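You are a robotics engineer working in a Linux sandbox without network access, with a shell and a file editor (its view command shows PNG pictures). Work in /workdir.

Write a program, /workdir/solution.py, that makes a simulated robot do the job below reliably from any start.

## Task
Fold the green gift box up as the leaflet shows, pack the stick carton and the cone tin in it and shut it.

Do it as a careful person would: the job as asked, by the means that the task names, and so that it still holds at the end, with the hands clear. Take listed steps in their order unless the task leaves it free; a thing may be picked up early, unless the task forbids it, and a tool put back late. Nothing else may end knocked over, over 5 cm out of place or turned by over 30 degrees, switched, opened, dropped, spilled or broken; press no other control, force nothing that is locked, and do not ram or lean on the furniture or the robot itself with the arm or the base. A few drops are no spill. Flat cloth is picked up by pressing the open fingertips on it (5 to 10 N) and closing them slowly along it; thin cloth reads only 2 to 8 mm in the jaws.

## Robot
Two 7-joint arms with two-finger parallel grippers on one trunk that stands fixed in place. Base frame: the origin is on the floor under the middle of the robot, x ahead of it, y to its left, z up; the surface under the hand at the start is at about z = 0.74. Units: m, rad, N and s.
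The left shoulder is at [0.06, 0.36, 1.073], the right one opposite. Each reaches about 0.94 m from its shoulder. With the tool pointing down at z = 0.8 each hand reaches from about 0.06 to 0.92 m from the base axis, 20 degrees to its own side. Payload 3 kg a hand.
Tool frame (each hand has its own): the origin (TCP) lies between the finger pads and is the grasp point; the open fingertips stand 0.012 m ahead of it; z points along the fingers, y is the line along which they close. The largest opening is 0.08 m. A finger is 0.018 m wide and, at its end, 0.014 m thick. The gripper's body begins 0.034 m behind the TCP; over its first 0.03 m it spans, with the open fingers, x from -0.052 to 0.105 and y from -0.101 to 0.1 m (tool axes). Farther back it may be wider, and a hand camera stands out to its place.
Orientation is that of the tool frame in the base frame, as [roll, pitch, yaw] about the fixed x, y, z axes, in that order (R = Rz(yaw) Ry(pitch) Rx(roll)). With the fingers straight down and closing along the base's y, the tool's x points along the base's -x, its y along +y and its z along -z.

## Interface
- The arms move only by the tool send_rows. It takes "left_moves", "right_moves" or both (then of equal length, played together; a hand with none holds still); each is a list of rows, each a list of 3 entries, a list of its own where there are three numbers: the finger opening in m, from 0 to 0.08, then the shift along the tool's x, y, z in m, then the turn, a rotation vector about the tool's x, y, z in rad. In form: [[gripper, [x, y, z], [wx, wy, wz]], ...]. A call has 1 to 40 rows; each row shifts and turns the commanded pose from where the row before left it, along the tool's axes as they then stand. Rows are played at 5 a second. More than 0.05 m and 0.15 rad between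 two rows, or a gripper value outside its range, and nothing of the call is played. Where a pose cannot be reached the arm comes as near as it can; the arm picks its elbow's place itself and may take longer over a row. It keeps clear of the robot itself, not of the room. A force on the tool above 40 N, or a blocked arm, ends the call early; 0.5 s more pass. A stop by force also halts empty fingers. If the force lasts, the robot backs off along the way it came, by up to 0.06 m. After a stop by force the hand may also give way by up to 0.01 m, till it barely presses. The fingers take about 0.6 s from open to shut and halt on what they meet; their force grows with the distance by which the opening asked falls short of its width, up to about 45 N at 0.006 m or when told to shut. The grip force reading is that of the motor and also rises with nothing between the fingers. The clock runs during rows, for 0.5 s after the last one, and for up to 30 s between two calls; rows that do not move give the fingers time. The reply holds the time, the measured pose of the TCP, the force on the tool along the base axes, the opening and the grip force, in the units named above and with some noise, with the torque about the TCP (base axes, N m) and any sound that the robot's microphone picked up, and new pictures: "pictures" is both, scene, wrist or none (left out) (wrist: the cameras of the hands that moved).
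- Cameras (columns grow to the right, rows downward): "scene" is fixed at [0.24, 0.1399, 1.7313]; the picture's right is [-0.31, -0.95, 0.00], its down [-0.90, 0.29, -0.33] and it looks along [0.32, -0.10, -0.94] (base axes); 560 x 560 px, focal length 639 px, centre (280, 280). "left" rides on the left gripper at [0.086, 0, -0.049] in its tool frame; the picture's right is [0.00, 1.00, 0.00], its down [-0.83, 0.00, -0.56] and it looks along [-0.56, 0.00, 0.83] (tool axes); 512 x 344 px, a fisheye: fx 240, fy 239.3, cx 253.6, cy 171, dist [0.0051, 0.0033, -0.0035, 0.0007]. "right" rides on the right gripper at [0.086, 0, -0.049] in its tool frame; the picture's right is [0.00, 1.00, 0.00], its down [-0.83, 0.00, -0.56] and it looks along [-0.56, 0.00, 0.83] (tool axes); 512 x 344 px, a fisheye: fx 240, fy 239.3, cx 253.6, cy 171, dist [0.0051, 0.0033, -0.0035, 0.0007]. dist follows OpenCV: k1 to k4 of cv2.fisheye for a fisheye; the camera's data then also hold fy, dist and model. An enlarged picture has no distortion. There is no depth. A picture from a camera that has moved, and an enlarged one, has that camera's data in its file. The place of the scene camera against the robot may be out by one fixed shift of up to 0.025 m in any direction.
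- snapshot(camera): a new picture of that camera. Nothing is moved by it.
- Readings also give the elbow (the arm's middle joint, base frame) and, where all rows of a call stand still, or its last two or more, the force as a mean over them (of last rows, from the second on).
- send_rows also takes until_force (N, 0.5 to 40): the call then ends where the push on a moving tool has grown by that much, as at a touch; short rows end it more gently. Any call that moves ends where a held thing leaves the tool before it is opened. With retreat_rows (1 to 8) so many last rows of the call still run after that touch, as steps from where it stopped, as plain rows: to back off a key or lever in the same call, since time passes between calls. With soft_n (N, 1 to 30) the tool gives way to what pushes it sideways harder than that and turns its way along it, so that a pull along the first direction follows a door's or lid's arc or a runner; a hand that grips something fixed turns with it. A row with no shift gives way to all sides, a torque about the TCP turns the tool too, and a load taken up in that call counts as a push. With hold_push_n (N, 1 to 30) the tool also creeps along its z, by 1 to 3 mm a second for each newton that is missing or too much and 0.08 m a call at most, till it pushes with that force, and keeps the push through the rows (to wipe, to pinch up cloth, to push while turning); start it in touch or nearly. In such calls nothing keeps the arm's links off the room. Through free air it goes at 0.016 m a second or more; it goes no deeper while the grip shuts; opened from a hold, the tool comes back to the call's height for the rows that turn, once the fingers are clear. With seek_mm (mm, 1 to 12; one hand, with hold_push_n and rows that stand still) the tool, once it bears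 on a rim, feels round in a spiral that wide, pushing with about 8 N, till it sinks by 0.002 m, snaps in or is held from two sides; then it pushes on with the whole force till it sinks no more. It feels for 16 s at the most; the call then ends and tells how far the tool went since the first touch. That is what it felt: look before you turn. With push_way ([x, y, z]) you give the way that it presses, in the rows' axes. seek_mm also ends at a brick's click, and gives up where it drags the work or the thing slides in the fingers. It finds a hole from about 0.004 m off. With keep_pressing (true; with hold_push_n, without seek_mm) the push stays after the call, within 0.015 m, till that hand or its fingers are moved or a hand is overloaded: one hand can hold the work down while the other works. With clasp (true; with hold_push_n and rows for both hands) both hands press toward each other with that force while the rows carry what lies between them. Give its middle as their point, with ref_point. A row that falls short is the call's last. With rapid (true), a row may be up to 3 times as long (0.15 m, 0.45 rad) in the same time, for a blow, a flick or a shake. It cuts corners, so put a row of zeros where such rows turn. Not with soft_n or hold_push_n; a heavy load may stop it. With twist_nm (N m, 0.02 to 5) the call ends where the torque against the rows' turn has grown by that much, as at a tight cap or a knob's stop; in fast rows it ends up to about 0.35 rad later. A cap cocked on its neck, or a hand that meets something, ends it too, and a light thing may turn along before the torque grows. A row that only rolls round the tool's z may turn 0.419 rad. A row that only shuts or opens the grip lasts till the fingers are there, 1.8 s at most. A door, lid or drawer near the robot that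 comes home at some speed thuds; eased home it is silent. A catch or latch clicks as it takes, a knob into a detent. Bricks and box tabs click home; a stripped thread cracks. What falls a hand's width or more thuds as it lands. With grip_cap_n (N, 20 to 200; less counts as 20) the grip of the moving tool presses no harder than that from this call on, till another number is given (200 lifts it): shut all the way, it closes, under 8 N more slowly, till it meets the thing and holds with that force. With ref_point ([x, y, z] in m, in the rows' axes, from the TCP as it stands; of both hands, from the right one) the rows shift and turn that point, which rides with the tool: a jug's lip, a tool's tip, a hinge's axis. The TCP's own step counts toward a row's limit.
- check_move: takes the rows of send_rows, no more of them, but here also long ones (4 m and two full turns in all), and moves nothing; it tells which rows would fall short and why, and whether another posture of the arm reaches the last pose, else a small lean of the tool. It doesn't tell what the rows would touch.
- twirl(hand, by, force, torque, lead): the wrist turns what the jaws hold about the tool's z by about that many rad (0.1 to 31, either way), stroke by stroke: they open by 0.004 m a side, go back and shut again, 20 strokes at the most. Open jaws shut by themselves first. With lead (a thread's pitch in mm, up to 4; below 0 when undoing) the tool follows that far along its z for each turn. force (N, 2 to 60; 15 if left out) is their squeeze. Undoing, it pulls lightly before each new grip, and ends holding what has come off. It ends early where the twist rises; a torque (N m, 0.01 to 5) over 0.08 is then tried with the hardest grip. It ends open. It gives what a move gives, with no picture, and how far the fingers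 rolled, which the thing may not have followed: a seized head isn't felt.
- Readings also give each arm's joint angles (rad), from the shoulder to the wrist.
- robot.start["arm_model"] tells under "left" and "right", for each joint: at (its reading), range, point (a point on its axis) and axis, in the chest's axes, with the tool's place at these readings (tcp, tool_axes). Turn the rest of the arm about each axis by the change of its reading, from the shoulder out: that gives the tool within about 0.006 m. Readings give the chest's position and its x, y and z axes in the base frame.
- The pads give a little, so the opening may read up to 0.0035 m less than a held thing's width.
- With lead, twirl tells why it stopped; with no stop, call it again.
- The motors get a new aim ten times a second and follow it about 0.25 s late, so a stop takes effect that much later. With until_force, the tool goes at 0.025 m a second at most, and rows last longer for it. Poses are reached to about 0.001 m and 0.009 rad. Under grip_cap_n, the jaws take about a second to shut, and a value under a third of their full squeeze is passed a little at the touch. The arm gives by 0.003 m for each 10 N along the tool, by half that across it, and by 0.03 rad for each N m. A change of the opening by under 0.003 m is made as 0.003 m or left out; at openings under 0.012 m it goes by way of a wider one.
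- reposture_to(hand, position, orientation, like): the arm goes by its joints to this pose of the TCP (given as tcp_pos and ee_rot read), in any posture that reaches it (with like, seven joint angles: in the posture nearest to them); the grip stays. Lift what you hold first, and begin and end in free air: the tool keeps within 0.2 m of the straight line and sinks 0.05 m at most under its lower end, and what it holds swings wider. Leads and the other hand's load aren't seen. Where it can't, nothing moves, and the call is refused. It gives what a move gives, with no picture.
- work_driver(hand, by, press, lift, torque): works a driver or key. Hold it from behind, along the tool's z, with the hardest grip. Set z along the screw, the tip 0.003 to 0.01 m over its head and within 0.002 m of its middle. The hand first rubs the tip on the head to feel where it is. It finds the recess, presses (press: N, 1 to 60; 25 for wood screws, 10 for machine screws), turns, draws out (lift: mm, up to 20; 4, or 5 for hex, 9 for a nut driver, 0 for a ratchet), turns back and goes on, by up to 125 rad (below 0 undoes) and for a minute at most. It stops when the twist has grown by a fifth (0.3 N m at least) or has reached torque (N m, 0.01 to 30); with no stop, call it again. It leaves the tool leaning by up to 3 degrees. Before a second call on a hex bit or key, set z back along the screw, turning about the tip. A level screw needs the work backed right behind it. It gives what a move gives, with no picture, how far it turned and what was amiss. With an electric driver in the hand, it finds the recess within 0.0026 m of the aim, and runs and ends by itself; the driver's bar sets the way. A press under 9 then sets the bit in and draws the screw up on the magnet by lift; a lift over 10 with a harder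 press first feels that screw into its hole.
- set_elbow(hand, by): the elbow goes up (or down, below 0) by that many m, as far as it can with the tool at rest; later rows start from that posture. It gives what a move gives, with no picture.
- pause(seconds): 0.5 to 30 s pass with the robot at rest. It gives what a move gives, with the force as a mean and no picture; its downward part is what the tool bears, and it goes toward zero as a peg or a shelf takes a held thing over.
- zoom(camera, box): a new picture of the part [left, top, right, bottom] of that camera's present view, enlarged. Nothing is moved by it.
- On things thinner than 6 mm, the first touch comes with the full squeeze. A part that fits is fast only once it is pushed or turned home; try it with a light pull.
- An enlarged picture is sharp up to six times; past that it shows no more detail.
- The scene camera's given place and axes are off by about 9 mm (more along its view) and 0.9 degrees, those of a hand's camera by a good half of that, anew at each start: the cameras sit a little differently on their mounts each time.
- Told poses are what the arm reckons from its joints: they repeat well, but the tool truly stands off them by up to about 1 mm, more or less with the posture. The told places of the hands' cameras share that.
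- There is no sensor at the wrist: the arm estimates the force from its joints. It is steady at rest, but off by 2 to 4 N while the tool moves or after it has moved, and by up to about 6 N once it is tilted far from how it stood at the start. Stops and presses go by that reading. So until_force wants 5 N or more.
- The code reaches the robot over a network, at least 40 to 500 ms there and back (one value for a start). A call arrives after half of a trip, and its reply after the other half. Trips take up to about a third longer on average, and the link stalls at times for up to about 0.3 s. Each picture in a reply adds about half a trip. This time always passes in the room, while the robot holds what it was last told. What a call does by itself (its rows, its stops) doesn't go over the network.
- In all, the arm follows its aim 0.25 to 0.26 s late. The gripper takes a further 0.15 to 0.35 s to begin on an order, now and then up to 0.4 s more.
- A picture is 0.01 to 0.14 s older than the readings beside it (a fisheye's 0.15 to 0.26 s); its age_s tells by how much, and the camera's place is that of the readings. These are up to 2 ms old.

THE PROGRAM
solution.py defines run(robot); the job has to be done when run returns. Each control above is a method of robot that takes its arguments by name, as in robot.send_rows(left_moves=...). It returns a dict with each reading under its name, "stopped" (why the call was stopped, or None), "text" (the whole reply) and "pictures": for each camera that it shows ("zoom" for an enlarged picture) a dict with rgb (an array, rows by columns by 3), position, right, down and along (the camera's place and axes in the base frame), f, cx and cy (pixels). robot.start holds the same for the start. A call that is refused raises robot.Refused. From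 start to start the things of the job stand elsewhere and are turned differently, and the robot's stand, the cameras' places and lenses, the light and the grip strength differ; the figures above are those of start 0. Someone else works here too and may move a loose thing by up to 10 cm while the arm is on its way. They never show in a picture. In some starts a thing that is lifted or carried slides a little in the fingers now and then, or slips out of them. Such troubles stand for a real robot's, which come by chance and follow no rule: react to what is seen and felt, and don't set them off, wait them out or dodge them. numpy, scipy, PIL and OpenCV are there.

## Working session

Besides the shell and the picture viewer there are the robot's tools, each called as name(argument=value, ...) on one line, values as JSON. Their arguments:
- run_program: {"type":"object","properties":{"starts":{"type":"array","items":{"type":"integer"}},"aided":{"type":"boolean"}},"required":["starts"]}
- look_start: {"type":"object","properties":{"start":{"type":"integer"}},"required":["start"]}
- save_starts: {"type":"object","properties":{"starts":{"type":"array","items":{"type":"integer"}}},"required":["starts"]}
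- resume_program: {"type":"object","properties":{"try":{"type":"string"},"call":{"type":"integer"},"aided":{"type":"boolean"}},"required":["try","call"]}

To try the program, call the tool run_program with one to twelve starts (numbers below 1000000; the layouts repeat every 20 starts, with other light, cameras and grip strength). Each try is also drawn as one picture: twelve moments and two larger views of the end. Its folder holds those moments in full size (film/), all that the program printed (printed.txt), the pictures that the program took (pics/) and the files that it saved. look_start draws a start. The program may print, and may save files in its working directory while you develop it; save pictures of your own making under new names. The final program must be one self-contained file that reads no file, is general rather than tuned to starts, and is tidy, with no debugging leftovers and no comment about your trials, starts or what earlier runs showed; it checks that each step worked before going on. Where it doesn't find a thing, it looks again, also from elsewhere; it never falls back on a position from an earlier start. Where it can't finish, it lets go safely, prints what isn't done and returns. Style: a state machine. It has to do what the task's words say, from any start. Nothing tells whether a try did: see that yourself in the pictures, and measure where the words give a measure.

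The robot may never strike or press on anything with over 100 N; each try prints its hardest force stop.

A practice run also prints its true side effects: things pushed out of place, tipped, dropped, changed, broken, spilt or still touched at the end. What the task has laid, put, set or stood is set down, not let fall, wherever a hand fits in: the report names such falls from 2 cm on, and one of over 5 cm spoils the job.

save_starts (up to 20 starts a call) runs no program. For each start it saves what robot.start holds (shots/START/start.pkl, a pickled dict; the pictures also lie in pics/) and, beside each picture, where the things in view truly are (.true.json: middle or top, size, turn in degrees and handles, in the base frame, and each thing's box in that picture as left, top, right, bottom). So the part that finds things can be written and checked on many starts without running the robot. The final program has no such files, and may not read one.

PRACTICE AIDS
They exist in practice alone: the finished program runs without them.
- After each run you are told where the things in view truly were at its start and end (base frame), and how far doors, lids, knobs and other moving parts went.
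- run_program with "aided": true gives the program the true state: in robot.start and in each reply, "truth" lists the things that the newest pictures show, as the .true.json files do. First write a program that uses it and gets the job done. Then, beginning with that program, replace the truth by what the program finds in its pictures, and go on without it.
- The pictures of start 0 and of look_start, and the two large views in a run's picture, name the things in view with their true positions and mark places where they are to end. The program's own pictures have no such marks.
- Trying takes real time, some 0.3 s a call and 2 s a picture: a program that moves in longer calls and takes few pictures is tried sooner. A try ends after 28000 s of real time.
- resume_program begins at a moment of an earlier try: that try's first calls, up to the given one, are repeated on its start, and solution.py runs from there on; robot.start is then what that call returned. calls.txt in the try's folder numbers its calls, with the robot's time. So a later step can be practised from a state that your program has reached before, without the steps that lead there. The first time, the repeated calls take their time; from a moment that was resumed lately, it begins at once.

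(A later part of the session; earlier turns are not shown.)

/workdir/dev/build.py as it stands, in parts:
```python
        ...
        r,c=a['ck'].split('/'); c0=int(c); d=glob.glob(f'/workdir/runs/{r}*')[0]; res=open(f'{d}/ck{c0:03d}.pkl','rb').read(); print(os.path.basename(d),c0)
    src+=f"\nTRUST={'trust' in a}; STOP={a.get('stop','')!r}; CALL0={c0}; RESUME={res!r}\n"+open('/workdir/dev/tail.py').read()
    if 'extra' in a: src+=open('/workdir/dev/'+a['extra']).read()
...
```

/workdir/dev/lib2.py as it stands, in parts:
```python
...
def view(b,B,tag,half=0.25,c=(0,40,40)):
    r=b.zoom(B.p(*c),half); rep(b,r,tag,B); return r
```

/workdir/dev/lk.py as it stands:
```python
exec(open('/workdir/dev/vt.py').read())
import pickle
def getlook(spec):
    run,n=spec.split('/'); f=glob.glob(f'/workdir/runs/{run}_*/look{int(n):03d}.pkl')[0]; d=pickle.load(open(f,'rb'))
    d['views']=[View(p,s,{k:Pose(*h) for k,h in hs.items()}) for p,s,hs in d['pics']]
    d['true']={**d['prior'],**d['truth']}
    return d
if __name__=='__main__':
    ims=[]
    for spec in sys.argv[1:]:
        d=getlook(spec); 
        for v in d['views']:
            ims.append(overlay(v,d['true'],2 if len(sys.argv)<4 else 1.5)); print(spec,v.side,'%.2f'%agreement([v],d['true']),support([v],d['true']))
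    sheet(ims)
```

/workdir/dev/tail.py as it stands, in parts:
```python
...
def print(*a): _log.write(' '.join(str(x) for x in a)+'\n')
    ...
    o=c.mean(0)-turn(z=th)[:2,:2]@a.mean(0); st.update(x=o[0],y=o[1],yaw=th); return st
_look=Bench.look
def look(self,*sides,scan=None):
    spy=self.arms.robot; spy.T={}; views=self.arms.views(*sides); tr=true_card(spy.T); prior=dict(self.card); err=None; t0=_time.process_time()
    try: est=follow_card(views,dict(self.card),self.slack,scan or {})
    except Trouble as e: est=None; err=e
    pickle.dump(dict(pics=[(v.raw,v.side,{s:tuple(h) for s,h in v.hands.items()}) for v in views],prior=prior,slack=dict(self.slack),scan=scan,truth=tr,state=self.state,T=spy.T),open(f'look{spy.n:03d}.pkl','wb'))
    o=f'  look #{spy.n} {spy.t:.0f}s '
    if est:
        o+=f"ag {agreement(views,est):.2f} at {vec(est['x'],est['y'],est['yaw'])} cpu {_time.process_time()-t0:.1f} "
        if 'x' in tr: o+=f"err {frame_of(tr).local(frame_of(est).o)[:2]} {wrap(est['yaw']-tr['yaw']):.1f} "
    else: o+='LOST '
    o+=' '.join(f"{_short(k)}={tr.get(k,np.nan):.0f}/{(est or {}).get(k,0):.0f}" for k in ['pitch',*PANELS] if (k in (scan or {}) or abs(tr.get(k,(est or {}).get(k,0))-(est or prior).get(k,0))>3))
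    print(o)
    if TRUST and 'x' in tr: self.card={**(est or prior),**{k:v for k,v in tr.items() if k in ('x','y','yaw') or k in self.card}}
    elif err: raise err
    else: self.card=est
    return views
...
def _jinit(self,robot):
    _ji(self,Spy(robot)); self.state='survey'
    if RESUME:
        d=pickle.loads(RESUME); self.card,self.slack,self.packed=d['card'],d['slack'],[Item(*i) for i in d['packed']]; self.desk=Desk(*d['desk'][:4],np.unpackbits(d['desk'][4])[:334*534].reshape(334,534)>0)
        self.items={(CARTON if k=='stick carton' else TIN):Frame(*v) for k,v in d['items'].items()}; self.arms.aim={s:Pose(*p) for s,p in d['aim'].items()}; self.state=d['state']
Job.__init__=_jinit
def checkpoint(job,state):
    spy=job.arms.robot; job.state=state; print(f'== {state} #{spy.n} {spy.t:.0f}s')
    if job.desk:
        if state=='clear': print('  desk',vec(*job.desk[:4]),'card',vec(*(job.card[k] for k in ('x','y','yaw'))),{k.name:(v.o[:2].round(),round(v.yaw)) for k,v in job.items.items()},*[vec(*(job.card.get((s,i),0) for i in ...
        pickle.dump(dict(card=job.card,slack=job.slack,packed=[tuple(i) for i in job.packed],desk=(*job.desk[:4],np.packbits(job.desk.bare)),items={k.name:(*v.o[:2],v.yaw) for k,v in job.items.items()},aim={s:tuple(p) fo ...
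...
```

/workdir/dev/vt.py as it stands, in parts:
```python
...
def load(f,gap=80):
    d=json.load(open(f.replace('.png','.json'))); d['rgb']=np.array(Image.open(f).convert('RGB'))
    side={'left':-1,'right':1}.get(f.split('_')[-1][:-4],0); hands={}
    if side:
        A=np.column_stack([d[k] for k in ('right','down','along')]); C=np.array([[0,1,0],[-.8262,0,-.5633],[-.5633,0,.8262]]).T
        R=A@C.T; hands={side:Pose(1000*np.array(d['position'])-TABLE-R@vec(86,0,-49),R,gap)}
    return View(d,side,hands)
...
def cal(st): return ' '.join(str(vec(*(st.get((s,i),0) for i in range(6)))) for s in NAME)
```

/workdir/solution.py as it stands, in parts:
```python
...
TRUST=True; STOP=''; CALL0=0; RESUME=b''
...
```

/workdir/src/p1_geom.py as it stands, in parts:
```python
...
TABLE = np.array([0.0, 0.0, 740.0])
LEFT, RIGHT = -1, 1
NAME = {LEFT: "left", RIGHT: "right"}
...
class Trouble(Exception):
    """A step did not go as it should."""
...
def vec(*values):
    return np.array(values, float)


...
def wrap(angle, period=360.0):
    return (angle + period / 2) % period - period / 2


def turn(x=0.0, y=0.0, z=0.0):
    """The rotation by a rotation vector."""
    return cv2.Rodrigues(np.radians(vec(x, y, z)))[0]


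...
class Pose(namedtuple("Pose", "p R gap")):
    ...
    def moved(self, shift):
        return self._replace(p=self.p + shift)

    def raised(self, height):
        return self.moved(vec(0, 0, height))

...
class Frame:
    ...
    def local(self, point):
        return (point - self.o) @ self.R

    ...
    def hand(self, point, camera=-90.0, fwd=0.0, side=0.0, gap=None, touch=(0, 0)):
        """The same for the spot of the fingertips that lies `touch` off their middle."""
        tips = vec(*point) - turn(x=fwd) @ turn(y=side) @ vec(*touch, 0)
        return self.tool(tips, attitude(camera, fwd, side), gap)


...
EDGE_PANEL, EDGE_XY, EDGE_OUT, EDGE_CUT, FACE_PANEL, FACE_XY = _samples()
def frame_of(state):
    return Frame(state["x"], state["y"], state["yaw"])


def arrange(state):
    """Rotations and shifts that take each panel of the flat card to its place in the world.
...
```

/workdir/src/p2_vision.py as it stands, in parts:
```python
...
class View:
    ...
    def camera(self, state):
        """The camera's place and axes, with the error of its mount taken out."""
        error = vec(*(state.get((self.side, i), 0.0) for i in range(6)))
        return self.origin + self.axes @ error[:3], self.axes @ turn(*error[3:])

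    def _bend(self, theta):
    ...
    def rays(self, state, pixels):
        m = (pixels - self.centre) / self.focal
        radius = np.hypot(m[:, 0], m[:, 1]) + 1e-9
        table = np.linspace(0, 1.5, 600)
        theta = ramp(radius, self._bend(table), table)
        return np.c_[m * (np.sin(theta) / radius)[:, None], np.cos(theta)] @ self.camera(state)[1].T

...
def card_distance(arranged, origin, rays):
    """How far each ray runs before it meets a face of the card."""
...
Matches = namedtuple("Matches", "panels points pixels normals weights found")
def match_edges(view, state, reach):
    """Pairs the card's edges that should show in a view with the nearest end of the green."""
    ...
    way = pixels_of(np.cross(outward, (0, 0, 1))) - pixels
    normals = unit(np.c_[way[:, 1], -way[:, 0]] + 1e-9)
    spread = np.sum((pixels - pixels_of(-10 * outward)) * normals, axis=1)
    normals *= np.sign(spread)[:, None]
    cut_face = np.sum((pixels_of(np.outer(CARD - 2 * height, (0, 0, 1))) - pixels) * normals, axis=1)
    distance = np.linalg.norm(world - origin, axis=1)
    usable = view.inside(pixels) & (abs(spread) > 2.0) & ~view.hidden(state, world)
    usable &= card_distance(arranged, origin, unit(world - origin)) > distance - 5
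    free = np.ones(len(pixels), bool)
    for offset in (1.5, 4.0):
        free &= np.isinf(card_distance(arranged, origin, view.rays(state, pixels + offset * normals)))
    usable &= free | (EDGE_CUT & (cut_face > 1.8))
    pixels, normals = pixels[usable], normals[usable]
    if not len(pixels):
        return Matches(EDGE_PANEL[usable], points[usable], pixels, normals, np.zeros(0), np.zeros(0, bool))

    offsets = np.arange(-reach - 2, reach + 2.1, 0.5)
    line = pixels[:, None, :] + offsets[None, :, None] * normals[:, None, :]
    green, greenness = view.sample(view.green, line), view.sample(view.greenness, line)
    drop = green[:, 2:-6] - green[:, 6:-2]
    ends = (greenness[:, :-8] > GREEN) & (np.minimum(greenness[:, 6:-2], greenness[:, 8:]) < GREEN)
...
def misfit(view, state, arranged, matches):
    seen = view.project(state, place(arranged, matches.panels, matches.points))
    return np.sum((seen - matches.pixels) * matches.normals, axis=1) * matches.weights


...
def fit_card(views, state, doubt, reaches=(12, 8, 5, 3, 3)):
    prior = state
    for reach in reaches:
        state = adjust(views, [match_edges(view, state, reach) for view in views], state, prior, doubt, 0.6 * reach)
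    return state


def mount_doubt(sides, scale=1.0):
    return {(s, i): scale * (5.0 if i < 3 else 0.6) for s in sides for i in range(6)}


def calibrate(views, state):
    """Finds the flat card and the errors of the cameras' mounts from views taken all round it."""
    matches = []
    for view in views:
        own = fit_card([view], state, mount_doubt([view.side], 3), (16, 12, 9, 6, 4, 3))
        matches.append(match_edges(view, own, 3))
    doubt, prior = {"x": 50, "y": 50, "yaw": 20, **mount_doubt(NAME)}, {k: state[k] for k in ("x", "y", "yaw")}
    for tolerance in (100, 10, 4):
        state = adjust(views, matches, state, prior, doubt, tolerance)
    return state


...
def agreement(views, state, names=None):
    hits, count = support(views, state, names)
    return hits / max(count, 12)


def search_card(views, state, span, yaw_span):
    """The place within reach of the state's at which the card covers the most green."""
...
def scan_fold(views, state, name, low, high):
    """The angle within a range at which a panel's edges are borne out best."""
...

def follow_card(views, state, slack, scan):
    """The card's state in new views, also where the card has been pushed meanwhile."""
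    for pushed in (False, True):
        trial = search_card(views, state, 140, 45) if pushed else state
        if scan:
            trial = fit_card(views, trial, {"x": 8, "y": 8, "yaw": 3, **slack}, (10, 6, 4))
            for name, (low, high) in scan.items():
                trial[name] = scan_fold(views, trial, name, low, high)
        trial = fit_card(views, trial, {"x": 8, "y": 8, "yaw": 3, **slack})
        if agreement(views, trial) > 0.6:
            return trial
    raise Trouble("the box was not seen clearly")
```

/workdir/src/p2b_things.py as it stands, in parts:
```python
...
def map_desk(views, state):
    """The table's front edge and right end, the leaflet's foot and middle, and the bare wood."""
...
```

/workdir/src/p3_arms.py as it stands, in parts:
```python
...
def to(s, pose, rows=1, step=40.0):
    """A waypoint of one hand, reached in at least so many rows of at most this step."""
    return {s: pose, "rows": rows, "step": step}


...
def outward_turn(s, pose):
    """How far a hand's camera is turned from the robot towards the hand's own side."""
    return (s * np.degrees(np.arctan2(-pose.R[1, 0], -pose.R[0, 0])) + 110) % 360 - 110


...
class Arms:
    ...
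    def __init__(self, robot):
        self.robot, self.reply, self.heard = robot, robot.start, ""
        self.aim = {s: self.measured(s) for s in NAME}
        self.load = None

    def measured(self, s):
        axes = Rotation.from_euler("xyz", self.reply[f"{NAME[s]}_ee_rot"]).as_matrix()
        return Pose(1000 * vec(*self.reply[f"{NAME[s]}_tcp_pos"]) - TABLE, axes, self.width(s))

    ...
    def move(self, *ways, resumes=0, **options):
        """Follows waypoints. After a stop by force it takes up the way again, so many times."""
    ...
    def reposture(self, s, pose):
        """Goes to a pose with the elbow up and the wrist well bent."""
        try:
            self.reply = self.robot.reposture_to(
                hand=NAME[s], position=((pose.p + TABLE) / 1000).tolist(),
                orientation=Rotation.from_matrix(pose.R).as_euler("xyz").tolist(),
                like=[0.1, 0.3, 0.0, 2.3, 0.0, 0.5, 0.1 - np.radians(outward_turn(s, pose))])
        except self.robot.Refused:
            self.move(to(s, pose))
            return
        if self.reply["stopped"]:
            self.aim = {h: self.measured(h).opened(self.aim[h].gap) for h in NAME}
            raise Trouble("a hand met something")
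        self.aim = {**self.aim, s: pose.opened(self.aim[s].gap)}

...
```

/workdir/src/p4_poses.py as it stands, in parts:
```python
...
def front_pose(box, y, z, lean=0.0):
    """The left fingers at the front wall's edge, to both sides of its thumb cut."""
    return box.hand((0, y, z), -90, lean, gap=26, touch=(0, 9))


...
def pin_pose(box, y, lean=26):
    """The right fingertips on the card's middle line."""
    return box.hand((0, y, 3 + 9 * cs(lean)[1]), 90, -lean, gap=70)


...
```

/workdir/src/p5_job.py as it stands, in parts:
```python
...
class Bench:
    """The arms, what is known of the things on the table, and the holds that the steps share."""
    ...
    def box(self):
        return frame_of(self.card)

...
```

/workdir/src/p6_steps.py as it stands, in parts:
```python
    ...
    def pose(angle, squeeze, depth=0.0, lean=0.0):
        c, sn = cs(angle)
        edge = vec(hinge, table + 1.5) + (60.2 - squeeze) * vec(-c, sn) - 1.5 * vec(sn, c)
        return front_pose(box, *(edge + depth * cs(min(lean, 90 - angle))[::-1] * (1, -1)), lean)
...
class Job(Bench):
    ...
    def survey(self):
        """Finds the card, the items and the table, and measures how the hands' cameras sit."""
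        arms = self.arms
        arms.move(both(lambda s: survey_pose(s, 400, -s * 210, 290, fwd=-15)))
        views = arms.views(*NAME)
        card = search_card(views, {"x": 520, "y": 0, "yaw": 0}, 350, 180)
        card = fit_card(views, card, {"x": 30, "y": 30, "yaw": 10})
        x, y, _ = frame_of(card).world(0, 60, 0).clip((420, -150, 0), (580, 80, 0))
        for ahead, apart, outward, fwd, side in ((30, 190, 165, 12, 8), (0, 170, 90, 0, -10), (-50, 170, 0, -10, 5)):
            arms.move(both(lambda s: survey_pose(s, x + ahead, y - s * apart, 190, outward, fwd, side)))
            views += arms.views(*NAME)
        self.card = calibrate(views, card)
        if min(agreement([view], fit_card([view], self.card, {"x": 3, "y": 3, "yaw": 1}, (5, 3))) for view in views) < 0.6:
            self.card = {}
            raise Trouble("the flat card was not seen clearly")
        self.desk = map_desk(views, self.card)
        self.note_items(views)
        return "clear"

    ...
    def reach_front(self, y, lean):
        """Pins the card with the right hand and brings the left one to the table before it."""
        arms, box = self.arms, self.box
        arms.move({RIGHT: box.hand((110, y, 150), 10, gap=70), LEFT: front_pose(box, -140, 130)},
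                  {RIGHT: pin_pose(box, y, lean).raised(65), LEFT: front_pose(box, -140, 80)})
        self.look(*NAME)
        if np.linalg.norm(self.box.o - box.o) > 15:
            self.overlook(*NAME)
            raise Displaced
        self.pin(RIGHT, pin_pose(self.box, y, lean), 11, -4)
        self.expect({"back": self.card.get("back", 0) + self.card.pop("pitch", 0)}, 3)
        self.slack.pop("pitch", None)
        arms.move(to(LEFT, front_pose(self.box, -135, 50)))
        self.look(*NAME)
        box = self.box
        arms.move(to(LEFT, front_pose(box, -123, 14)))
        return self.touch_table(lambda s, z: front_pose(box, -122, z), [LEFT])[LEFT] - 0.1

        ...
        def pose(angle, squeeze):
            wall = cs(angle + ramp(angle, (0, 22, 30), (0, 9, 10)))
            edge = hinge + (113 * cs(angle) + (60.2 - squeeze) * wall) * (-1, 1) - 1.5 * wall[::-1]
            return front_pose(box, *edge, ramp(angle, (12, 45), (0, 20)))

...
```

View /workdir/tmp/sheet.png

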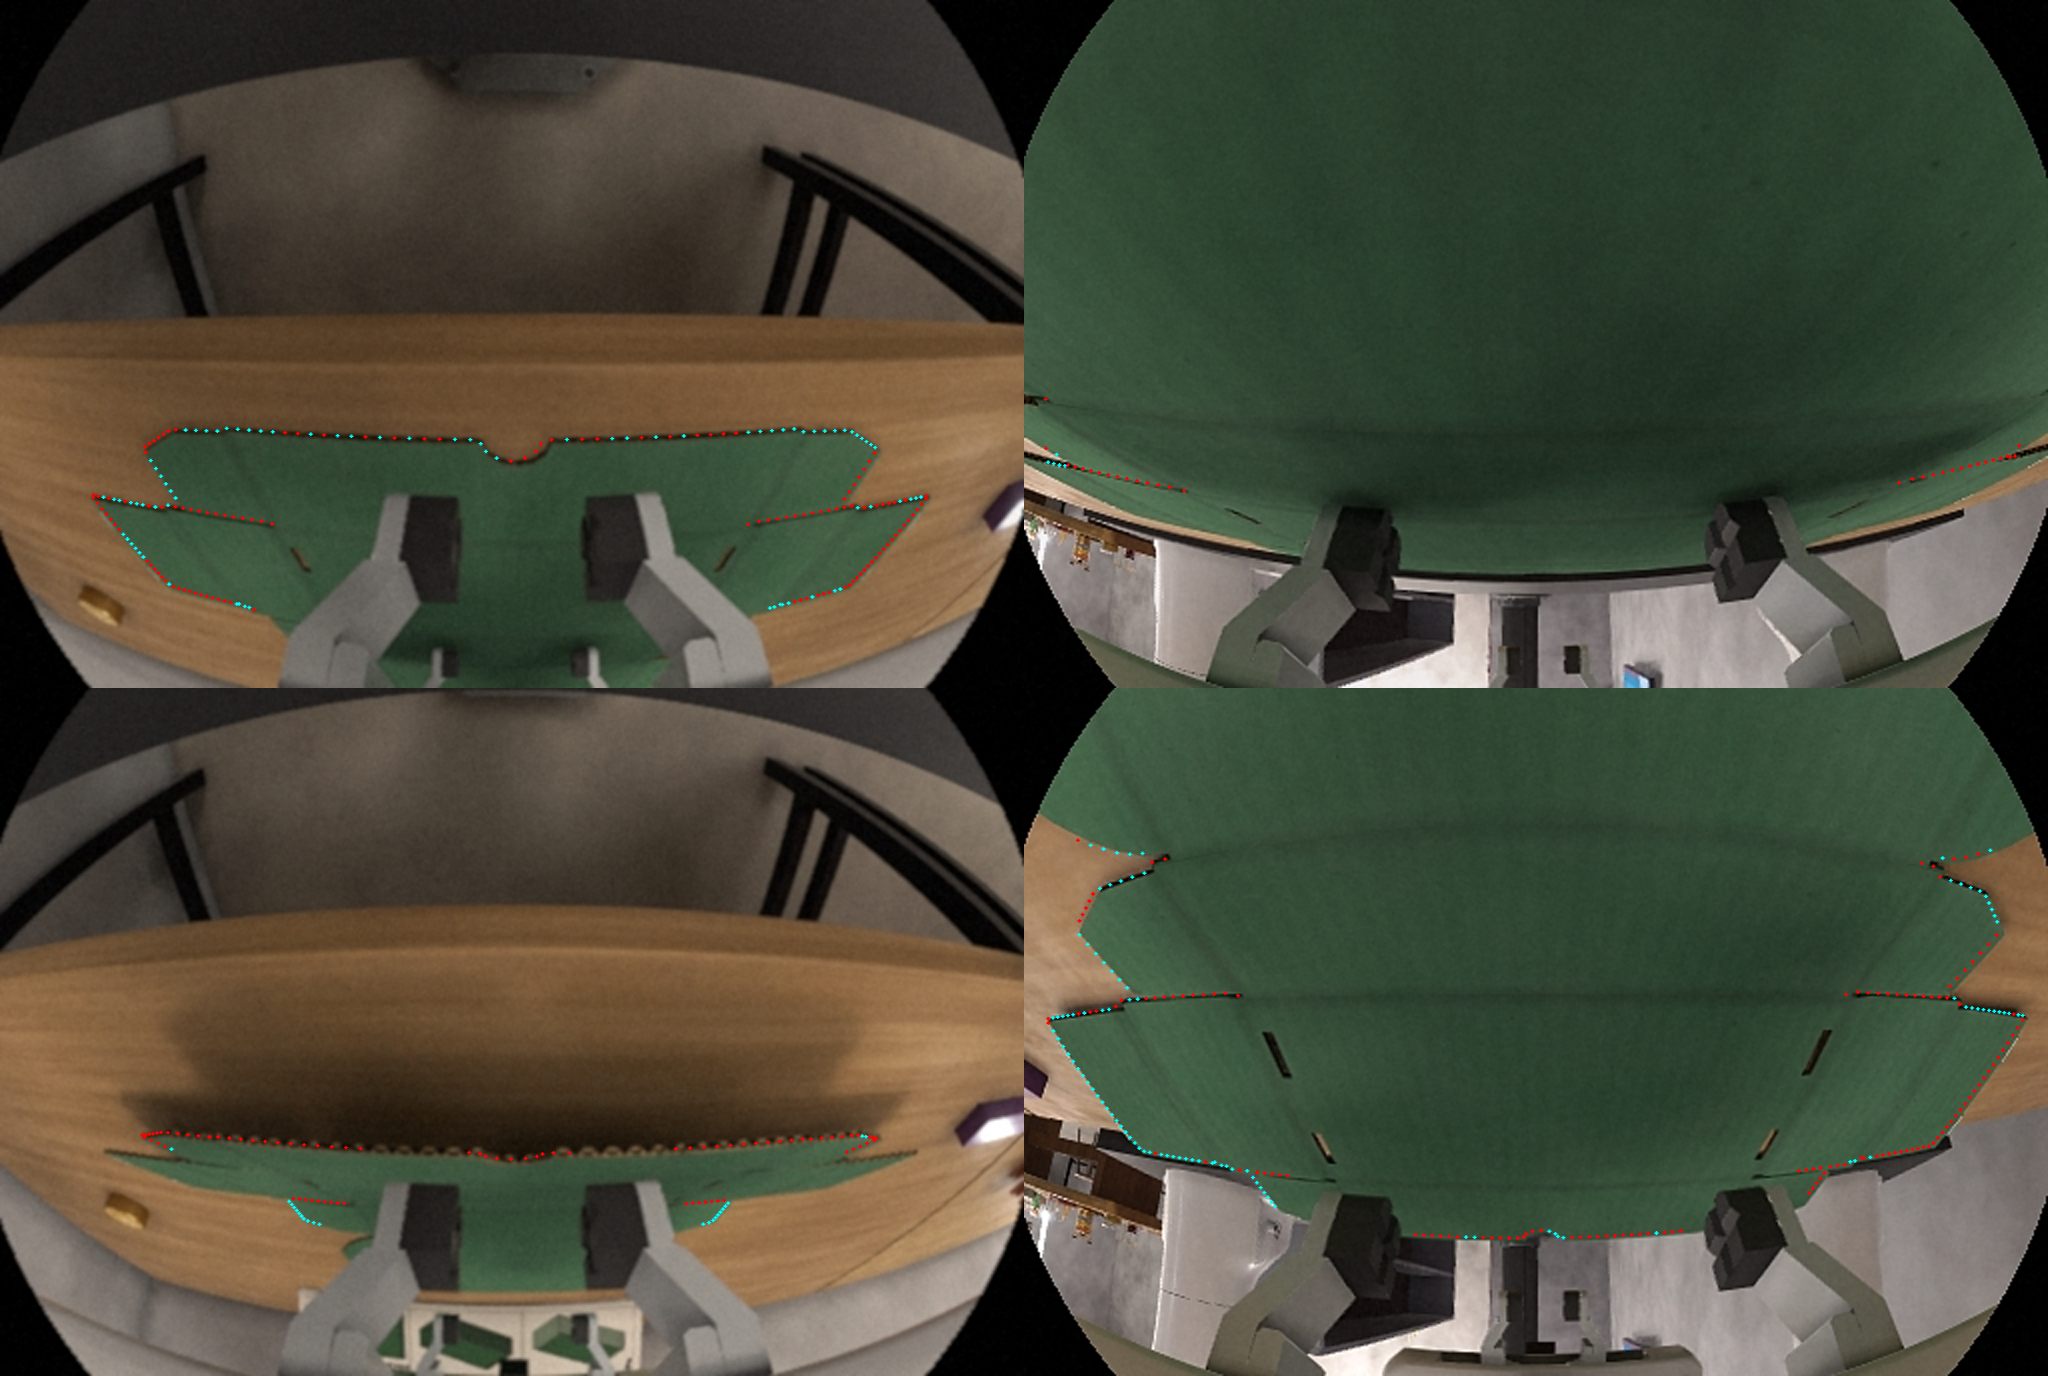

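```bash
cd /workdir; cat > dev/v7.py <<'EOF'
exec(open('/workdir/dev/lk.py').read().split("if __name__")[0])
L=[getlook(s) for s in sys.argv[1:]]
print('cal',cal(L[0]['prior']))
for s in NAME:
    items=[]
    for d in L:
        for v in d['views']:
            if v.side!=s: continue
            own=fit_card([v],d['true'],mount_doubt([s],.4),(8,5,3,3)); m=match_edges(v,own,3)
            items.append((v,d['true'],Matches(*(c[m.found] for c in m))))
            print(s,'own',vec(*(own[(s,i)] for i in range(6))),'n',len(m.found),'found',m.found.sum(),'ag %.2f'%agreement([v],own),'cam z %.0f'%v.origin[2])
    def res(x): return np.concatenate([misfit(v,{**t,**{(s,i):x[i] for i in range(6)}},arrange(t),m) for v,t,m in items])
    r=least_squares(res,np.zeros(6),loss='cauchy',f_scale=1.5); print(s,'joint',r.x)
    for v,t,m in items:
        st={**t,**{(s,i):r.x[i] for i in range(6)}}; e=fit_card([v],st,{'x':8,'y':8,'yaw':3}); e0=fit_card([v],t,{'x':8,'y':8,'yaw':3})
        f=lambda e:str(frame_of(t).local(frame_of(e).o)[:2])+' %.2f'%wrap(e['yaw']-t['yaw'])
        print('   joint mount:',f(e),'%.2f'%agreement([v],e),'  survey mount:',f(e0),'%.2f'%agreement([v],e0))
EOF
python3 dev/v7.py 081/25 081/30 081/35 081/39 081/47
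```

```text
cal [-1.94  0.89  2.45 -0.33 -0.13 -0.16] [-3.84 -0.37  0.64  0.25  0.04  0.37]
-1 own [-3.18 -1.83  3.81 -0.35 -0.09 -0.28] n 148 found 144 ag 0.95 cam z 153
-1 own [-2.5  -0.81  2.68 -0.28 -0.18 -0.21] n 172 found 169 ag 0.95 cam z 193
-1 own [-3.32  1.16  3.76 -0.22 -0.12 -0.17] n 202 found 175 ag 0.87 cam z 142
-1 own [-3.18  0.51  3.97 -0.18 -0.11 -0.14] n 204 found 175 ag 0.86 cam z 112
-1 own [-2.79 -1.13  2.53 -0.43 -0.19 -0.08] n 105 found 80 ag 0.76 cam z 134
-1 joint [-3.65 -0.01  3.06 -0.19 -0.05 -0.12]
   joint mount: [0.58 1.09] -0.07 0.93   survey mount: [1.9  4.37] 0.57 0.78
   joint mount: [-0.17  0.04] -0.14 0.94   survey mount: [0.29 2.3 ] 0.14 0.91
   joint mount: [-0.24 -1.55] -0.11 0.86   survey mount: [-1.89  0.34] -0.06 0.82
   joint mount: [-0.13 -0.35] -0.09 0.86   survey mount: [-2.57  1.58] -0.05 0.67
   joint mount: [-0.57  0.69] 0.00 0.75   survey mount: [-1.2   3.46] 0.15 0.77
1 own [-3.11 -0.85  0.56  0.15  0.25  0.33] n 142 found 140 ag 0.97 cam z 150
1 own [-3.23 -0.68  0.61  0.16  0.28  0.29] n 174 found 171 ag 0.97 cam z 190
1 own [-6.07 -1.05  0.8   0.17  0.14  0.19] n 280 found 232 ag 0.82 cam z 91
1 own [-3.92 -0.95  0.75  0.27  0.03  0.34] n 35 found 6 ag 0.17 cam z 26
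1 own [-5.83 -0.91  1.24  0.46 -0.05  0.36] n 233 found 198 ag 0.85 cam z 89
1 joint [-3.91 -1.07  0.42  0.13  0.24  0.24]
   joint mount: [ 1.06 -0.44] 0.05 0.97   survey mount: [1.42 0.09] -0.02 0.96
   joint mount: [ 1.04 -0.49] 0.00 0.97   survey mount: [1.42 0.18] -0.16 0.94
   joint mount: [ 3.13 -0.02] -0.10 0.83   survey mount: [ 2.53 -0.53] -0.36 0.82
   joint mount: [-0.23 -2.21] -0.07 0.12   survey mount: [-1.15 -3.12] -0.21 0.12
   joint mount: [ 2.96 -0.09] 0.24 0.58   survey mount: [ 1.67 -0.83] -0.04 0.54
```

```bash
cd /workdir; cat dev/v5.py; echo ------; cat dev/v6.py | head -30; ls runs | tail -8; ls runs/080* | head -20
```

```text
exec(open('/workdir/dev/vt.py').read())
import pickle
def truth(i):
    return {t['name']:t for f in glob.glob(f'/workdir/shots/{i}/pics/*.true.json') for t in json.load(open(f))['things']}
out={}
for i in range(20):
    T=truth(i); vs=[load(f'/workdir/shots/{i}/pics/000_{k}.png') for k in ('left','right','scene')]; b=T['green gift box']; st={'x':b['centre'][0]*1000,'y':b['centre'][1]*1000,'yaw':b['yaw']}
    try: D=map_desk(vs,st)[:3]
    except Trouble as e: D=(0,0,0); print(e)
    g=lambda n:(round(T[n]['centre'][0]*1000),round(T[n]['centre'][1]*1000),T[n]['yaw']) if n in T else None
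    out[i]=dict(st=st,desk=[float(d) for d in D],carton=g('stick carton'),tin=g('cone tin'))
    print(i,vec(*D),'box',vec(*st.values()),'phi',wrap(st['yaw']+90),g('stick carton'),g('cone tin'))
json.dump(out,open('/workdir/tmp/layouts.json','w'))
------
exec(open('/workdir/dev/vt.py').read())
for run,T in (('079_start2',(499.9,33.4,140.09)),('079_start7',(545.9,-105.4,-77.44)),('079_start16',(509.8,-69.3,120.17))):
    fs=sorted(f for f in glob.glob(f'/workdir/runs/{run}/pics/*t.png') if '/000' not in f); vs=[load(f) for f in fs][:8]
    st=dict(zip(('x','y','yaw'),T)); print(run)
    for v in sorted(vs,key=lambda v:v.side):
        s2=fit_card([v],st,{k:3*x for k,x in MOUNT.items() if k[0]==v.side},(14,10,10,7,7,4,3,2.5,2.5)); m=match_edges(v,s2,3); e=misfit(v,s2,arrange(s2),m)/m.weights
        er=vec(*(s2[(v.side,i)] for i in range(6))); o,A=v.camera(s2); H=v.hands[v.side]
        tcp=o+A@(v.axes.T@(H.p-v.origin))-H.p
        print('  ',v.side,er,'tcp shift in tool axes',tcp@H.R,'n',m.found.sum(),'rms px %.2f mean %.2f'%(np.sqrt(np.mean(e[m.found]**2)),np.mean(e[m.found])))
076_start3
077_start3
078_start3
079_start16
079_start2
079_start7
080_start3
081_start4
calls.txt
film
film.png
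log.txt
pics
printed.txt
solution.py
```

```bash
cd /workdir; python3 - <<'EOF'
import re
p='src/p2_vision.py'; s=open(p).read()
s=s.replace('''        """The camera's place and axes, with the error of its mount taken out."""
        error = vec(*(state.get((self.side, i), 0.0) for i in range(6)))
        return self.origin + self.axes @ error[:3], self.axes @ turn(*error[3:])
''','''        """The camera's place and axes, with the errors of its mount and of its arm taken out."""
        error = vec(*(state.get((self.side, i), 0.0) for i in range(9)))
        return self.origin + self.axes @ error[:3] + error[6:], self.axes @ turn(*error[3:6])
''')
s=s.replace('''    free = np.ones(len(pixels), bool)
    for offset in (1.5, 4.0):
        free &= np.isinf(card_distance(arranged, origin, view.rays(state, pixels + offset * normals)))
    usable &= free | (EDGE_CUT & (cut_face > 1.8))
''','''    beyond = np.minimum(*(card_distance(arranged, origin, view.rays(state, pixels + k * normals)) for k in (1.5, 4.0)))
    usable &= np.isinf(beyond) | (EDGE_CUT & (cut_face > 1.8) & (beyond > distance + 20))
''')
s=s.replace('''def mount_doubt(sides, scale=1.0):
    return {(s, i): scale * (5.0 if i < 3 else 0.6) for s in sides for i in range(6)}
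''','''def camera_doubt(sides, mount, arm=0.0):
    """How far cameras may be off: by shifts and turns on their mounts, and by shifts of their arms."""
    spreads = [mount] * 3 + [0.12 * mount] * 3 + [arm] * 3
    return {(s, i): spread for s in sides for i, spread in enumerate(spreads) if spread}
''')
s=s.replace("mount_doubt([view.side], 3)","camera_doubt([view.side], 15)").replace("**mount_doubt(NAME)}","**camera_doubt(NAME, 5, 1)}")
open(p,'w').write(s)
EOF
cat > dev/v8.py <<'EOF'
exec(open('/workdir/dev/lk.py').read().split("if __name__")[0])
def cal(st): return ' '.join(str(vec(*(st.get((s,i),0) for i in range(9))).round(1)) for s in NAME)
for run,T in (('079_start2',(499.9,33.4,140.09)),('079_start7',(545.9,-105.4,-77.44)),('079_start16',(509.8,-69.3,120.17)),('081_start4',None)):
    fs=sorted(f for f in glob.glob(f'/workdir/runs/{run}/pics/*t.png') if '/000' not in f); vs=[load(f) for f in fs[:8]]
    if T is None:
        b=[t for t in json.load(open('/workdir/shots/4/pics/000_scene.true.json'))['things'] if t['name']=='green gift box'][0]; T=(b['centre'][0]*1000,b['centre'][1]*1000,b['yaw'])
    st=dict(zip(('x','y','yaw'),T)); c=calibrate(vs,st)
    print(run,frame_of(st).local(frame_of(c).o)[:2],'%.2f'%wrap(c['yaw']-st['yaw']),cal(c)); print('   ',[round(agreement([v],c),2) for v in vs])
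    if run[:3]=='081':
        for n in (25,30,35,39,47):
            d=getlook(f'081/{n}'); t={**d['true'],**{k:v for k,v in c.items() if isinstance(k,tuple)}}
            f=lambda e:str(frame_of(t).local(frame_of(e).o)[:2])+' %.2f'%wrap(e['yaw']-t['yaw'])
            for w in ([0],[1],[0,1]):
                V=[d['views'][i] for i in w]; e=fit_card(V,t,{'x':8,'y':8,'yaw':3,**(camera_doubt(NAME,.7,.7) if len(w)>1 else {})}); print('   ',n,w,f(e),'%.2f'%agreement(V,e),end='')
            print()
EOF
python3 dev/v8.py
```

```text
079_start2 [-0.32  0.6 ] 0.00 [-1.2  1.8  2.5 -0.5 -0.2  0.1 -0.3  1.  -0.3] [ 2.  -1.1 -2.8  0.   0.2  0.3  0.3 -1.  -0.1]
    [np.float64(0.97), np.float64(0.99), np.float64(0.99), np.float64(0.96), np.float64(0.98), np.float64(0.98), np.float64(0.98), np.float64(0.97)]
079_start7 [1.05 0.19] -0.09 [ 2.2 -1.5 -3.6 -0.2 -0.1  1.1  0.4 -0.6 -0.3] [-0.2  4.   0.7 -0.3  0.1  0.3 -0.4  0.6 -1.2]
    [np.float64(0.96), np.float64(0.52), np.float64(0.99), np.float64(0.94), np.float64(0.96), np.float64(0.98), np.float64(0.89), np.float64(0.75)]
079_start16 [1.13 0.74] 0.06 [ 0.2  0.1 -2.6 -0.   0.5  0.   0.4 -0.3 -0.2] [ 0.3  0.2 -9.8 -0.3  0.1 -1.4 -0.4  0.3 -0.2]
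    [np.float64(0.96), np.float64(0.96), np.float64(0.94), np.float64(0.93), np.float64(0.97), np.float64(0.97), np.float64(0.96), np.float64(0.93)]
081_start4 [-0.01  0.1 ] 0.12 [-2.1 -0.3  2.1 -0.5 -0.1 -0.1  0.2 -1.6 -0.9] [-3.7 -1.6  1.1  0.1 -0.   0.5 -0.2  1.6  0.1]
    [np.float64(0.93), np.float64(0.99), np.float64(0.95), np.float64(0.98), np.float64(0.96), np.float64(0.96), np.float64(0.95), np.float64(0.97)]
    25 [0] [2.47 2.77] 0.28 0.88    25 [1] [-0.15 -0.84] -0.01 0.95    25 [0, 1] [-0.66  0.33] -0.29 0.97
    30 [0] [0.77 1.12] -0.02 0.95    30 [1] [-0.46 -0.19] -0.27 0.95    30 [0, 1] [-0.41  0.3 ] -0.26 0.97
    35 [0] [ 0.04 -0.87] -0.09 0.96    35 [1] [1.58 0.05] -0.66 0.97    35 [0, 1] [ 0.52 -0.93] -0.37 0.97
    39 [0] [-0.03  0.09] -0.04 0.87    39 [1] [1.48 1.01] -0.72 0.17    39 [0, 1] [ 0.31 -1.29] -0.08 0.95
    47 [0] [0.14 1.02] 0.08 0.91    47 [1] [ 1.25 -0.39] -0.27 0.92    47 [0, 1] [0.57 0.31] -0.15 0.94
```

```bash
cd /workdir; python3 - <<'EOF'
p='src/p2_vision.py'; s=open(p).read()
a=s.index('def follow_card')
s=s[:a]+'''def follow_card(views, state, slack, scan):
    """The card's state in new views, also where the card has been pushed meanwhile."""
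    wobble = camera_doubt([view.side for view in views], 0.7, 0.7)
    doubt = {"x": 8, "y": 8, "yaw": 3, **slack, **wobble}
    for pushed in (False, True):
        trial = search_card(views, state, 140, 45) if pushed else state
        if scan:
            trial = fit_card(views, trial, doubt, (10, 6, 4))
            for name, (low, high) in scan.items():
                trial[name] = scan_fold(views, trial, name, low, high)
        trial = fit_card(views, trial, doubt)
        if agreement(views, trial) > 0.6:
            return {**trial, **{key: state[key] for key in wobble}}
    raise Trouble("the box was not seen clearly")


'''
open(p,'w').write(s)
p='src/p3_arms.py'; s=open(p).read()
s=s.replace('''        self.aim = {s: self.measured(s) for s in NAME}
        self.load = None
''','''        self.offset = {s: np.zeros(3) for s in NAME}
        self.aim = {s: self.measured(s) for s in NAME}
        self.load = None

    def correct(self, s, offset):
        """Notes by how much a hand truly stands off the place that its arm tells."""
        self.aim = {**self.aim, s: self.aim[s].moved(offset - self.offset[s])}
        self.offset[s] = offset
''')
s=s.replace('''_tcp_pos"]) - TABLE, axes''','''_tcp_pos"]) - TABLE + self.offset[s], axes''')
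s=s.replace("position=((pose.p + TABLE) / 1000)","position=((pose.p - self.offset[s] + TABLE) / 1000)")
open(p,'w').write(s)
p='src/p6_steps.py'; s=open(p).read()
s=s.replace('''        self.desk = map_desk(views, self.card)
''','''        for s in NAME:
            arms.correct(s, vec(*(self.card[s, i] for i in (6, 7, 8))))
        self.desk = map_desk(views, self.card)
''')
s=s.replace('''        arms.move({RIGHT: box.hand((110, y, 150), 10, gap=70), LEFT: front_pose(box, -140, 130)},
                  {RIGHT: pin_pose(box, y, lean).raised(65), LEFT: front_pose(box, -140, 80)})
''','''        if outward_turn(RIGHT, arms.aim[RIGHT]) < 150:
            arms.move({RIGHT: box.hand((140, y + 30, 150), 10, gap=70), LEFT: front_pose(box, -140, 130)})
        arms.move({RIGHT: pin_pose(box, y, lean).raised(65), LEFT: front_pose(box, -140, 80)})
''')
s=s.replace('''        arms.move(to(LEFT, front_pose(self.box, -135, 50)))
        self.look(*NAME)
''','''        arms.move(to(LEFT, front_pose(self.box, -135, 50)))
        self.look(LEFT)
''')
open(p,'w').write(s)
p='dev/tail.py'; s=open(p).read()
s=s.replace("for i in range(6))) for s in NAME])","for i in range(9))) for s in NAME])")
s=s.replace("self.state=d['state']","self.state=d['state']; self.arms.offset={s:vec(*(self.card.get((s,i),0) for i in (6,7,8))) for s in NAME}")
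s=s.replace("""o+=f"ag {agreement(views,est):.2f} at""","""o+=f"ag {_ag[-1]:.2f} at""").replace("else: o+='LOST '","else: o+=f'LOST {_ag[-2:]} '")
s=s.replace("_look=Bench.look\n","""_ag=[]; _agreement=agreement
def agreement(*a): _ag.append(round(float(_agreement(*a)),2)); return _ag[-1]
""")
s=s.replace("    if TRUST and 'x' in tr:","    if TRUST and 'x' in tr and (not est or TRUST>1):")
open(p,'w').write(s)
EOF
cat dev/build.py; sed -i 's/^MOUNT=.*//' dev/vt.py
```

```text
import sys,glob,os
# usage: build.py [final] [trust] [stop=state] [ck=run/call]
a=dict((x.split('=')+[''])[:2] for x in sys.argv[1:])
src=''.join(open(f).read().rstrip('\n')+'\n\n\n' for f in sorted(glob.glob('/workdir/src/p*.py'),key=lambda f:f.replace('_','0'))).rstrip('\n')+'\n'
if 'final' not in a:
    res=b''; c0=0
    if 'ck' in a:
        r,c=a['ck'].split('/'); c0=int(c); d=glob.glob(f'/workdir/runs/{r}*')[0]; res=open(f'{d}/ck{c0:03d}.pkl','rb').read(); print(os.path.basename(d),c0)
    src+=f"\nTRUST={'trust' in a}; STOP={a.get('stop','')!r}; CALL0={c0}; RESUME={res!r}\n"+open('/workdir/dev/tail.py').read()
    if 'extra' in a: src+=open('/workdir/dev/'+a['extra']).read()
open('/workdir/solution.py','w').write(src); compile(src,'s','exec')
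```

```bash
cd /workdir; sed -i "s/TRUST={'trust' in a}/TRUST={int(a.get('trust','0') or 1)}/" dev/build.py; python3 dev/build.py trust; grep -n "^TRUST" solution.py | cut -c1-100
```

```text
1591:TRUST=1; STOP=''; CALL0=0; RESUME=b''
```

run_program(starts=[4], aided=true)

```text
start 4: the program ran to its end; ended at 363 s after 160 calls; force stops 2, the hardest at 40 N; side effects: none; picture: runs/082_start4/film.png
truly, at the start (base frame, m): green gift box middle [0.448, -0.044, 0.741], turned -95.0 degrees; stick carton middle [0.468, 0.299, 0.749], turned -74.0 degrees; green gift box inside top [0.452, -0.044, 0.743], turned -95.0 degrees; cone tin middle [0.533, -0.411, 0.749], turned -62.0 degrees; green gift box left back ear middle [0.545, 0.078, 0.741], turned to 0.0 degrees (shut 90.0, open 0.0); green gift box left lid wing middle [0.631, 0.061, 0.741], turned to 0.0 degrees (shut 90.0, open 0.0); green gift box left wall top middle [0.463, 0.128, 0.741], turned to 0.0 degrees (shut 90.0, open 0.0); green gift box left inner wall middle [0.465, 0.161, 0.741], turned to 0.0 degrees (shut 90.0, open 0.0); green gift box left outer wall middle [0.46, 0.094, 0.741], turned to 0.0 degrees (shut 90.0, open 0.0); green gift box right back ear middle [0.523, -0.181, 0.742], turned to -0.0 degrees (shut 90.0, open 0.0); green gift box back wall middle [0.535, -0.051, 0.741], turned to 0.0 degrees (shut 90.0, open 0.0); green gift box lid middle [0.62, -0.058, 0.742], turned to -0.0 degrees (shut 90.0, open 0.0); green gift box right inner wall middle [0.431, -0.249, 0.741], turned to 0.0 degrees (shut 90.0, open 0.0); green gift box right wall top middle [0.434, -0.216, 0.741], turned to 0.0 degrees (shut 90.0, open 0.0); green gift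 box right outer wall middle [0.437, -0.183, 0.741], turned to -0.0 degrees (shut 90.0, open 0.0); green gift box right lid wing middle [0.611, -0.177, 0.742], turned to 0.0 degrees (shut 90.0, open 0.0)
truly, at the end (base frame, m): green gift box middle [0.473, 0.06, 0.741], turned -89.0 degrees; stick carton middle [0.378, 0.401, 0.749], turned -90.0 degrees; green gift box inside top [0.477, 0.06, 0.743], turned -89.0 degrees; cone tin middle [0.533, -0.411, 0.749], turned -62.0 degrees; green gift box left lid wing middle [0.539, 0.18, 0.858], turned to 0.0 degrees (shut 90.0, open 0.0); green gift box right lid wing middle [0.541, -0.059, 0.858], turned to 0.1 degrees (shut 90.0, open 0.0); green gift box left inner wall middle [0.472, 0.185, 0.809], turned to 66.8 degrees (shut 90.0, open 0.0); green gift box left wall top middle [0.472, 0.21, 0.79], turned to 34.9 degrees (shut 90.0, open 0.0); green gift box right inner wall middle [0.476, -0.146, 0.743], turned to 0.7 degrees (shut 90.0, open 0.0); green gift box right wall top middle [0.475, -0.113, 0.742], turned to 1.0 degrees (shut 90.0, open 0.0); green gift box left outer wall middle [0.472, 0.189, 0.764], turned to 47.2 degrees (shut 90.0, open 0.0); green gift box right front ear middle [0.438, -0.053, 0.774], turned to 73.5 degrees (shut 90.0, open 0.0); green gift box right back ear middle [0.511, -0.054, 0.773], turned to 67.7 degrees (shut 90.0, open 0.0); green gift box left front ear middle [0.436, 0.169, 0.774], turned to 79.0 degrees (shut 90.0, open 0.0); green gift box left back ear middle [0.507, 0.169, 0.773], turned to 81.1 degrees (shut 90.0, open 0.0); green gift box right outer wall middle [0.475, -0.079, 0.742], turned to 0.5 degrees (shut 90.0, open 0.0)
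truly, parts that move: green gift box left back ear turns from 90 (shut) to 0 (open) degrees: 0 at the start, -19.4 to 89.9 on the way, 81.1 at the end; green gift box left lid wing turns from 90 (shut) to 0 (open) degrees: 0 at the start, 0 to 0.1 on the way, 0 at the end; green gift box left wall top turns from 90 (shut) to 0 (open) degrees: 0 at the start, -0.4 to 65.9 on the way, 34.9 at the end; green gift box left inner wall turns from 90 (shut) to 0 (open) degrees: 0 at the start, 0 to 120 on the way, 66.8 at the end; green gift box left outer wall turns from 90 (shut) to 0 (open) degrees: 0 at the start, 0 to 90.4 on the way, 47.2 at the end; green gift box right back ear turns from 90 (shut) to 0 (open) degrees: -0 at the start, -19.4 to 67.9 on the way, 67.7 at the end; green gift box back wall turns from 90 (shut) to 0 (open) degrees: 0 at the start, -0.1 to 144.5 on the way, 86.5 at the end; green gift box lid turns from 90 (shut) to 0 (open) degrees: -0 at the start, -0.7 to 3.2 on the way, 1.3 at the end
```

```bash
cd /workdir; cat $(ls -d runs/* | tail -1)/log.txt | cut -c1-230
```

```text
== survey #0 0s
== clear #12 18s
  desk [ 246. -687.  738.  -78.] card [447.9 -44.3 -94.7] {'stick carton': (array([467., 298.]), -74), 'cone tin': (array([ 530., -410.]), -90)} [-2.1 -0.   1.8 -0.5 -0.2 -0.3  0.1 -1.5 -2. ] [-4.4 -1.7  0.3  0.   0.   0.4 -0.1  1
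== align #22 41s
  look #25 44s ag 0.97 at [448.4 -44.1 -94.8] cpu 0.2 err [-0.1  0. ] -0.2 
  look #30 53s ag 0.94 at [ 419.1   -9.1 -100. ] cpu 1.4 err [ 0.2 -0.2] -0.1 
== clear #32 60s
  desk [ 246. -687.  738.  -78.] card [ 419.1   -9.1 -100. ] {'cone tin': (array([ 533., -413.]), -68), 'stick carton': (array([378., 403.]), -90)} [-2.1 -0.   1.8 -0.5 -0.2 -0.3  0.1 -1.5 -2. ] [-4.4 -1.7  0.3  0.   0.   0.4 -0.1
== align #32 60s
  look #35 63s ag 0.98 at [419.5  -9.2 -99.9] cpu 0.3 err [0.1 0.1] -0.1 
  look #40 71s ag 0.95 at [413.8  -8.2 -99.2] cpu 1.5 err [-0.5 -0.3] -0.1 
== clear #41 76s
  desk [ 246. -687.  738.  -78.] card [413.8  -8.2 -99.2] {'cone tin': (array([ 533., -413.]), -72), 'stick carton': (array([378., 403.]), -90)} [-2.1 -0.   1.8 -0.5 -0.2 -0.3  0.1 -1.5 -2. ] [-4.4 -1.7  0.3  0.   0.   0.4 -0.1  1
== align #41 76s
  look #44 79s ag 0.98 at [413.6  -8.4 -99.2] cpu 0.2 err [-0.3 -0.5] -0.1 
  look #49 88s ag 0.98 at [390.3 -19.7 -91. ] cpu 0.2 err [0.7 0.4] 0.0 
== crease #50 91s
  look #54 97s ag 0.96 at [389.2 -19.  -91.1] cpu 0.4 err [-0.  -0.6] -0.0 
  look #57 101s ag 0.95 at [387.3 -19.7 -90.7] cpu 0.1 err [ 0.7 -1.9] 0.3 
  look #65 116s ag 0.94 at [387.4 -19.8 -91. ] cpu 0.6 err [0.6 0.4] 0.0 pitch=16/16
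== front #65 116s
  look #68 118s ag 0.89 at [387.1 -18.9 -90.8] cpu 0.3 err [-0.3  0.1] 0.2 
  look #71 122s ag 0.90 at [386.1 -19.8 -90.6] cpu 0.2 err [ 0.  -0.7] 0.5 
  NOTE #80 140s send_rows stopped in row 9 (right hand): the force on the tool passed its limit at 40 N (the readings are from after the stop); the commanded pose is now the measured one
  NOTE #81 143s send_rows stopped in row 9 (right hand): the force on the tool passed its limit at 40 N (the readings are from after the stop); the commanded pose is now the measured one
  look #86 176s ag 0.96 at [394.7 -19.4 -91.1] cpu 1.1 err [0.  0.1] 0.3 front=84/84
== back #87 179s
  look #92 187s ag 0.97 at [394.4 -20.1 -91.3] cpu 0.2 err [0.6 0.1] 0.1 
  look #96 191s ag 0.98 at [395.2 -19.4 -91.8] cpu 0.3 err [-0.4  0.4] -0.1 
  look #107 229s ag 0.91 at [388.8 -20.1 -93. ] cpu 1.4 err [ 0.2 -0.5] -0.1 back=nan/85
== shift #107 229s
  look #109 229s ag 0.90 at [388.8 -19.8 -93. ] cpu 0.4 err [-0.2 -0.6] -0.1 
  look #115 242s ag 0.92 at [479.6  59.1 -90.1] cpu 0.2 err [ 0.9 -0.2] -0.1 front=88/84
  look #126 273s ag 0.93 at [479.4  60.1 -89.7] cpu 2.8 err [ 0.2 -0.9] 0.0 rfe=74/67 rbe=68/67
== left ears #126 273s
  look #130 282s ag 0.93 at [479.7  61.4 -89.2] cpu 0.1 err [-0.4  0.5] 0.2 front=88/85 rfe=74/67
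  look #140 311s ag 0.95 at [480.2  59.9 -89.6] cpu 3.0 err [0.4 0.2] -0.1 lfe=72/67 lbe=69/68 rfe=74/67
== left side #140 311s
  look #144 322s ag 0.96 at [478.   59.7 -89.6] cpu 0.2 err [-0.2 -1.3] -0.0 lfe=72/67 rfe=74/66
  look #157 362s ag 0.78 at [474.1  59.2 -89.6] cpu 0.4 err [0.5 0.7] -0.4 lfe=79/89 lbe=81/90 lo=47/89 lt=35/88 li=67/91 rfe=74/65
Traceback (most recent call last):
  File "solution.py", line 1670, in run
    state=getattr(job,state.replace(' ','_'))()
  File "solution.py", line 1475, in left_side
    self.side(LEFT)
    ~~~~~~~~~^^^^^^
  File "solution.py", line 1472, in side
    raise Trouble(f"the {name} side did not lock")
<run_path>.Trouble: the left side did not lock

{'left inner': 66.8, 'left top': 34.9, 'left outer': 47.2, 'right front ear': 73.5, 'right back ear': 67.7, 'left front ear': 79.0, 'left back ear': 81.1, 'x': np.float64(473.3), 'y': np.float64(59.7), 'yaw': np.float64(-89.2)}
```

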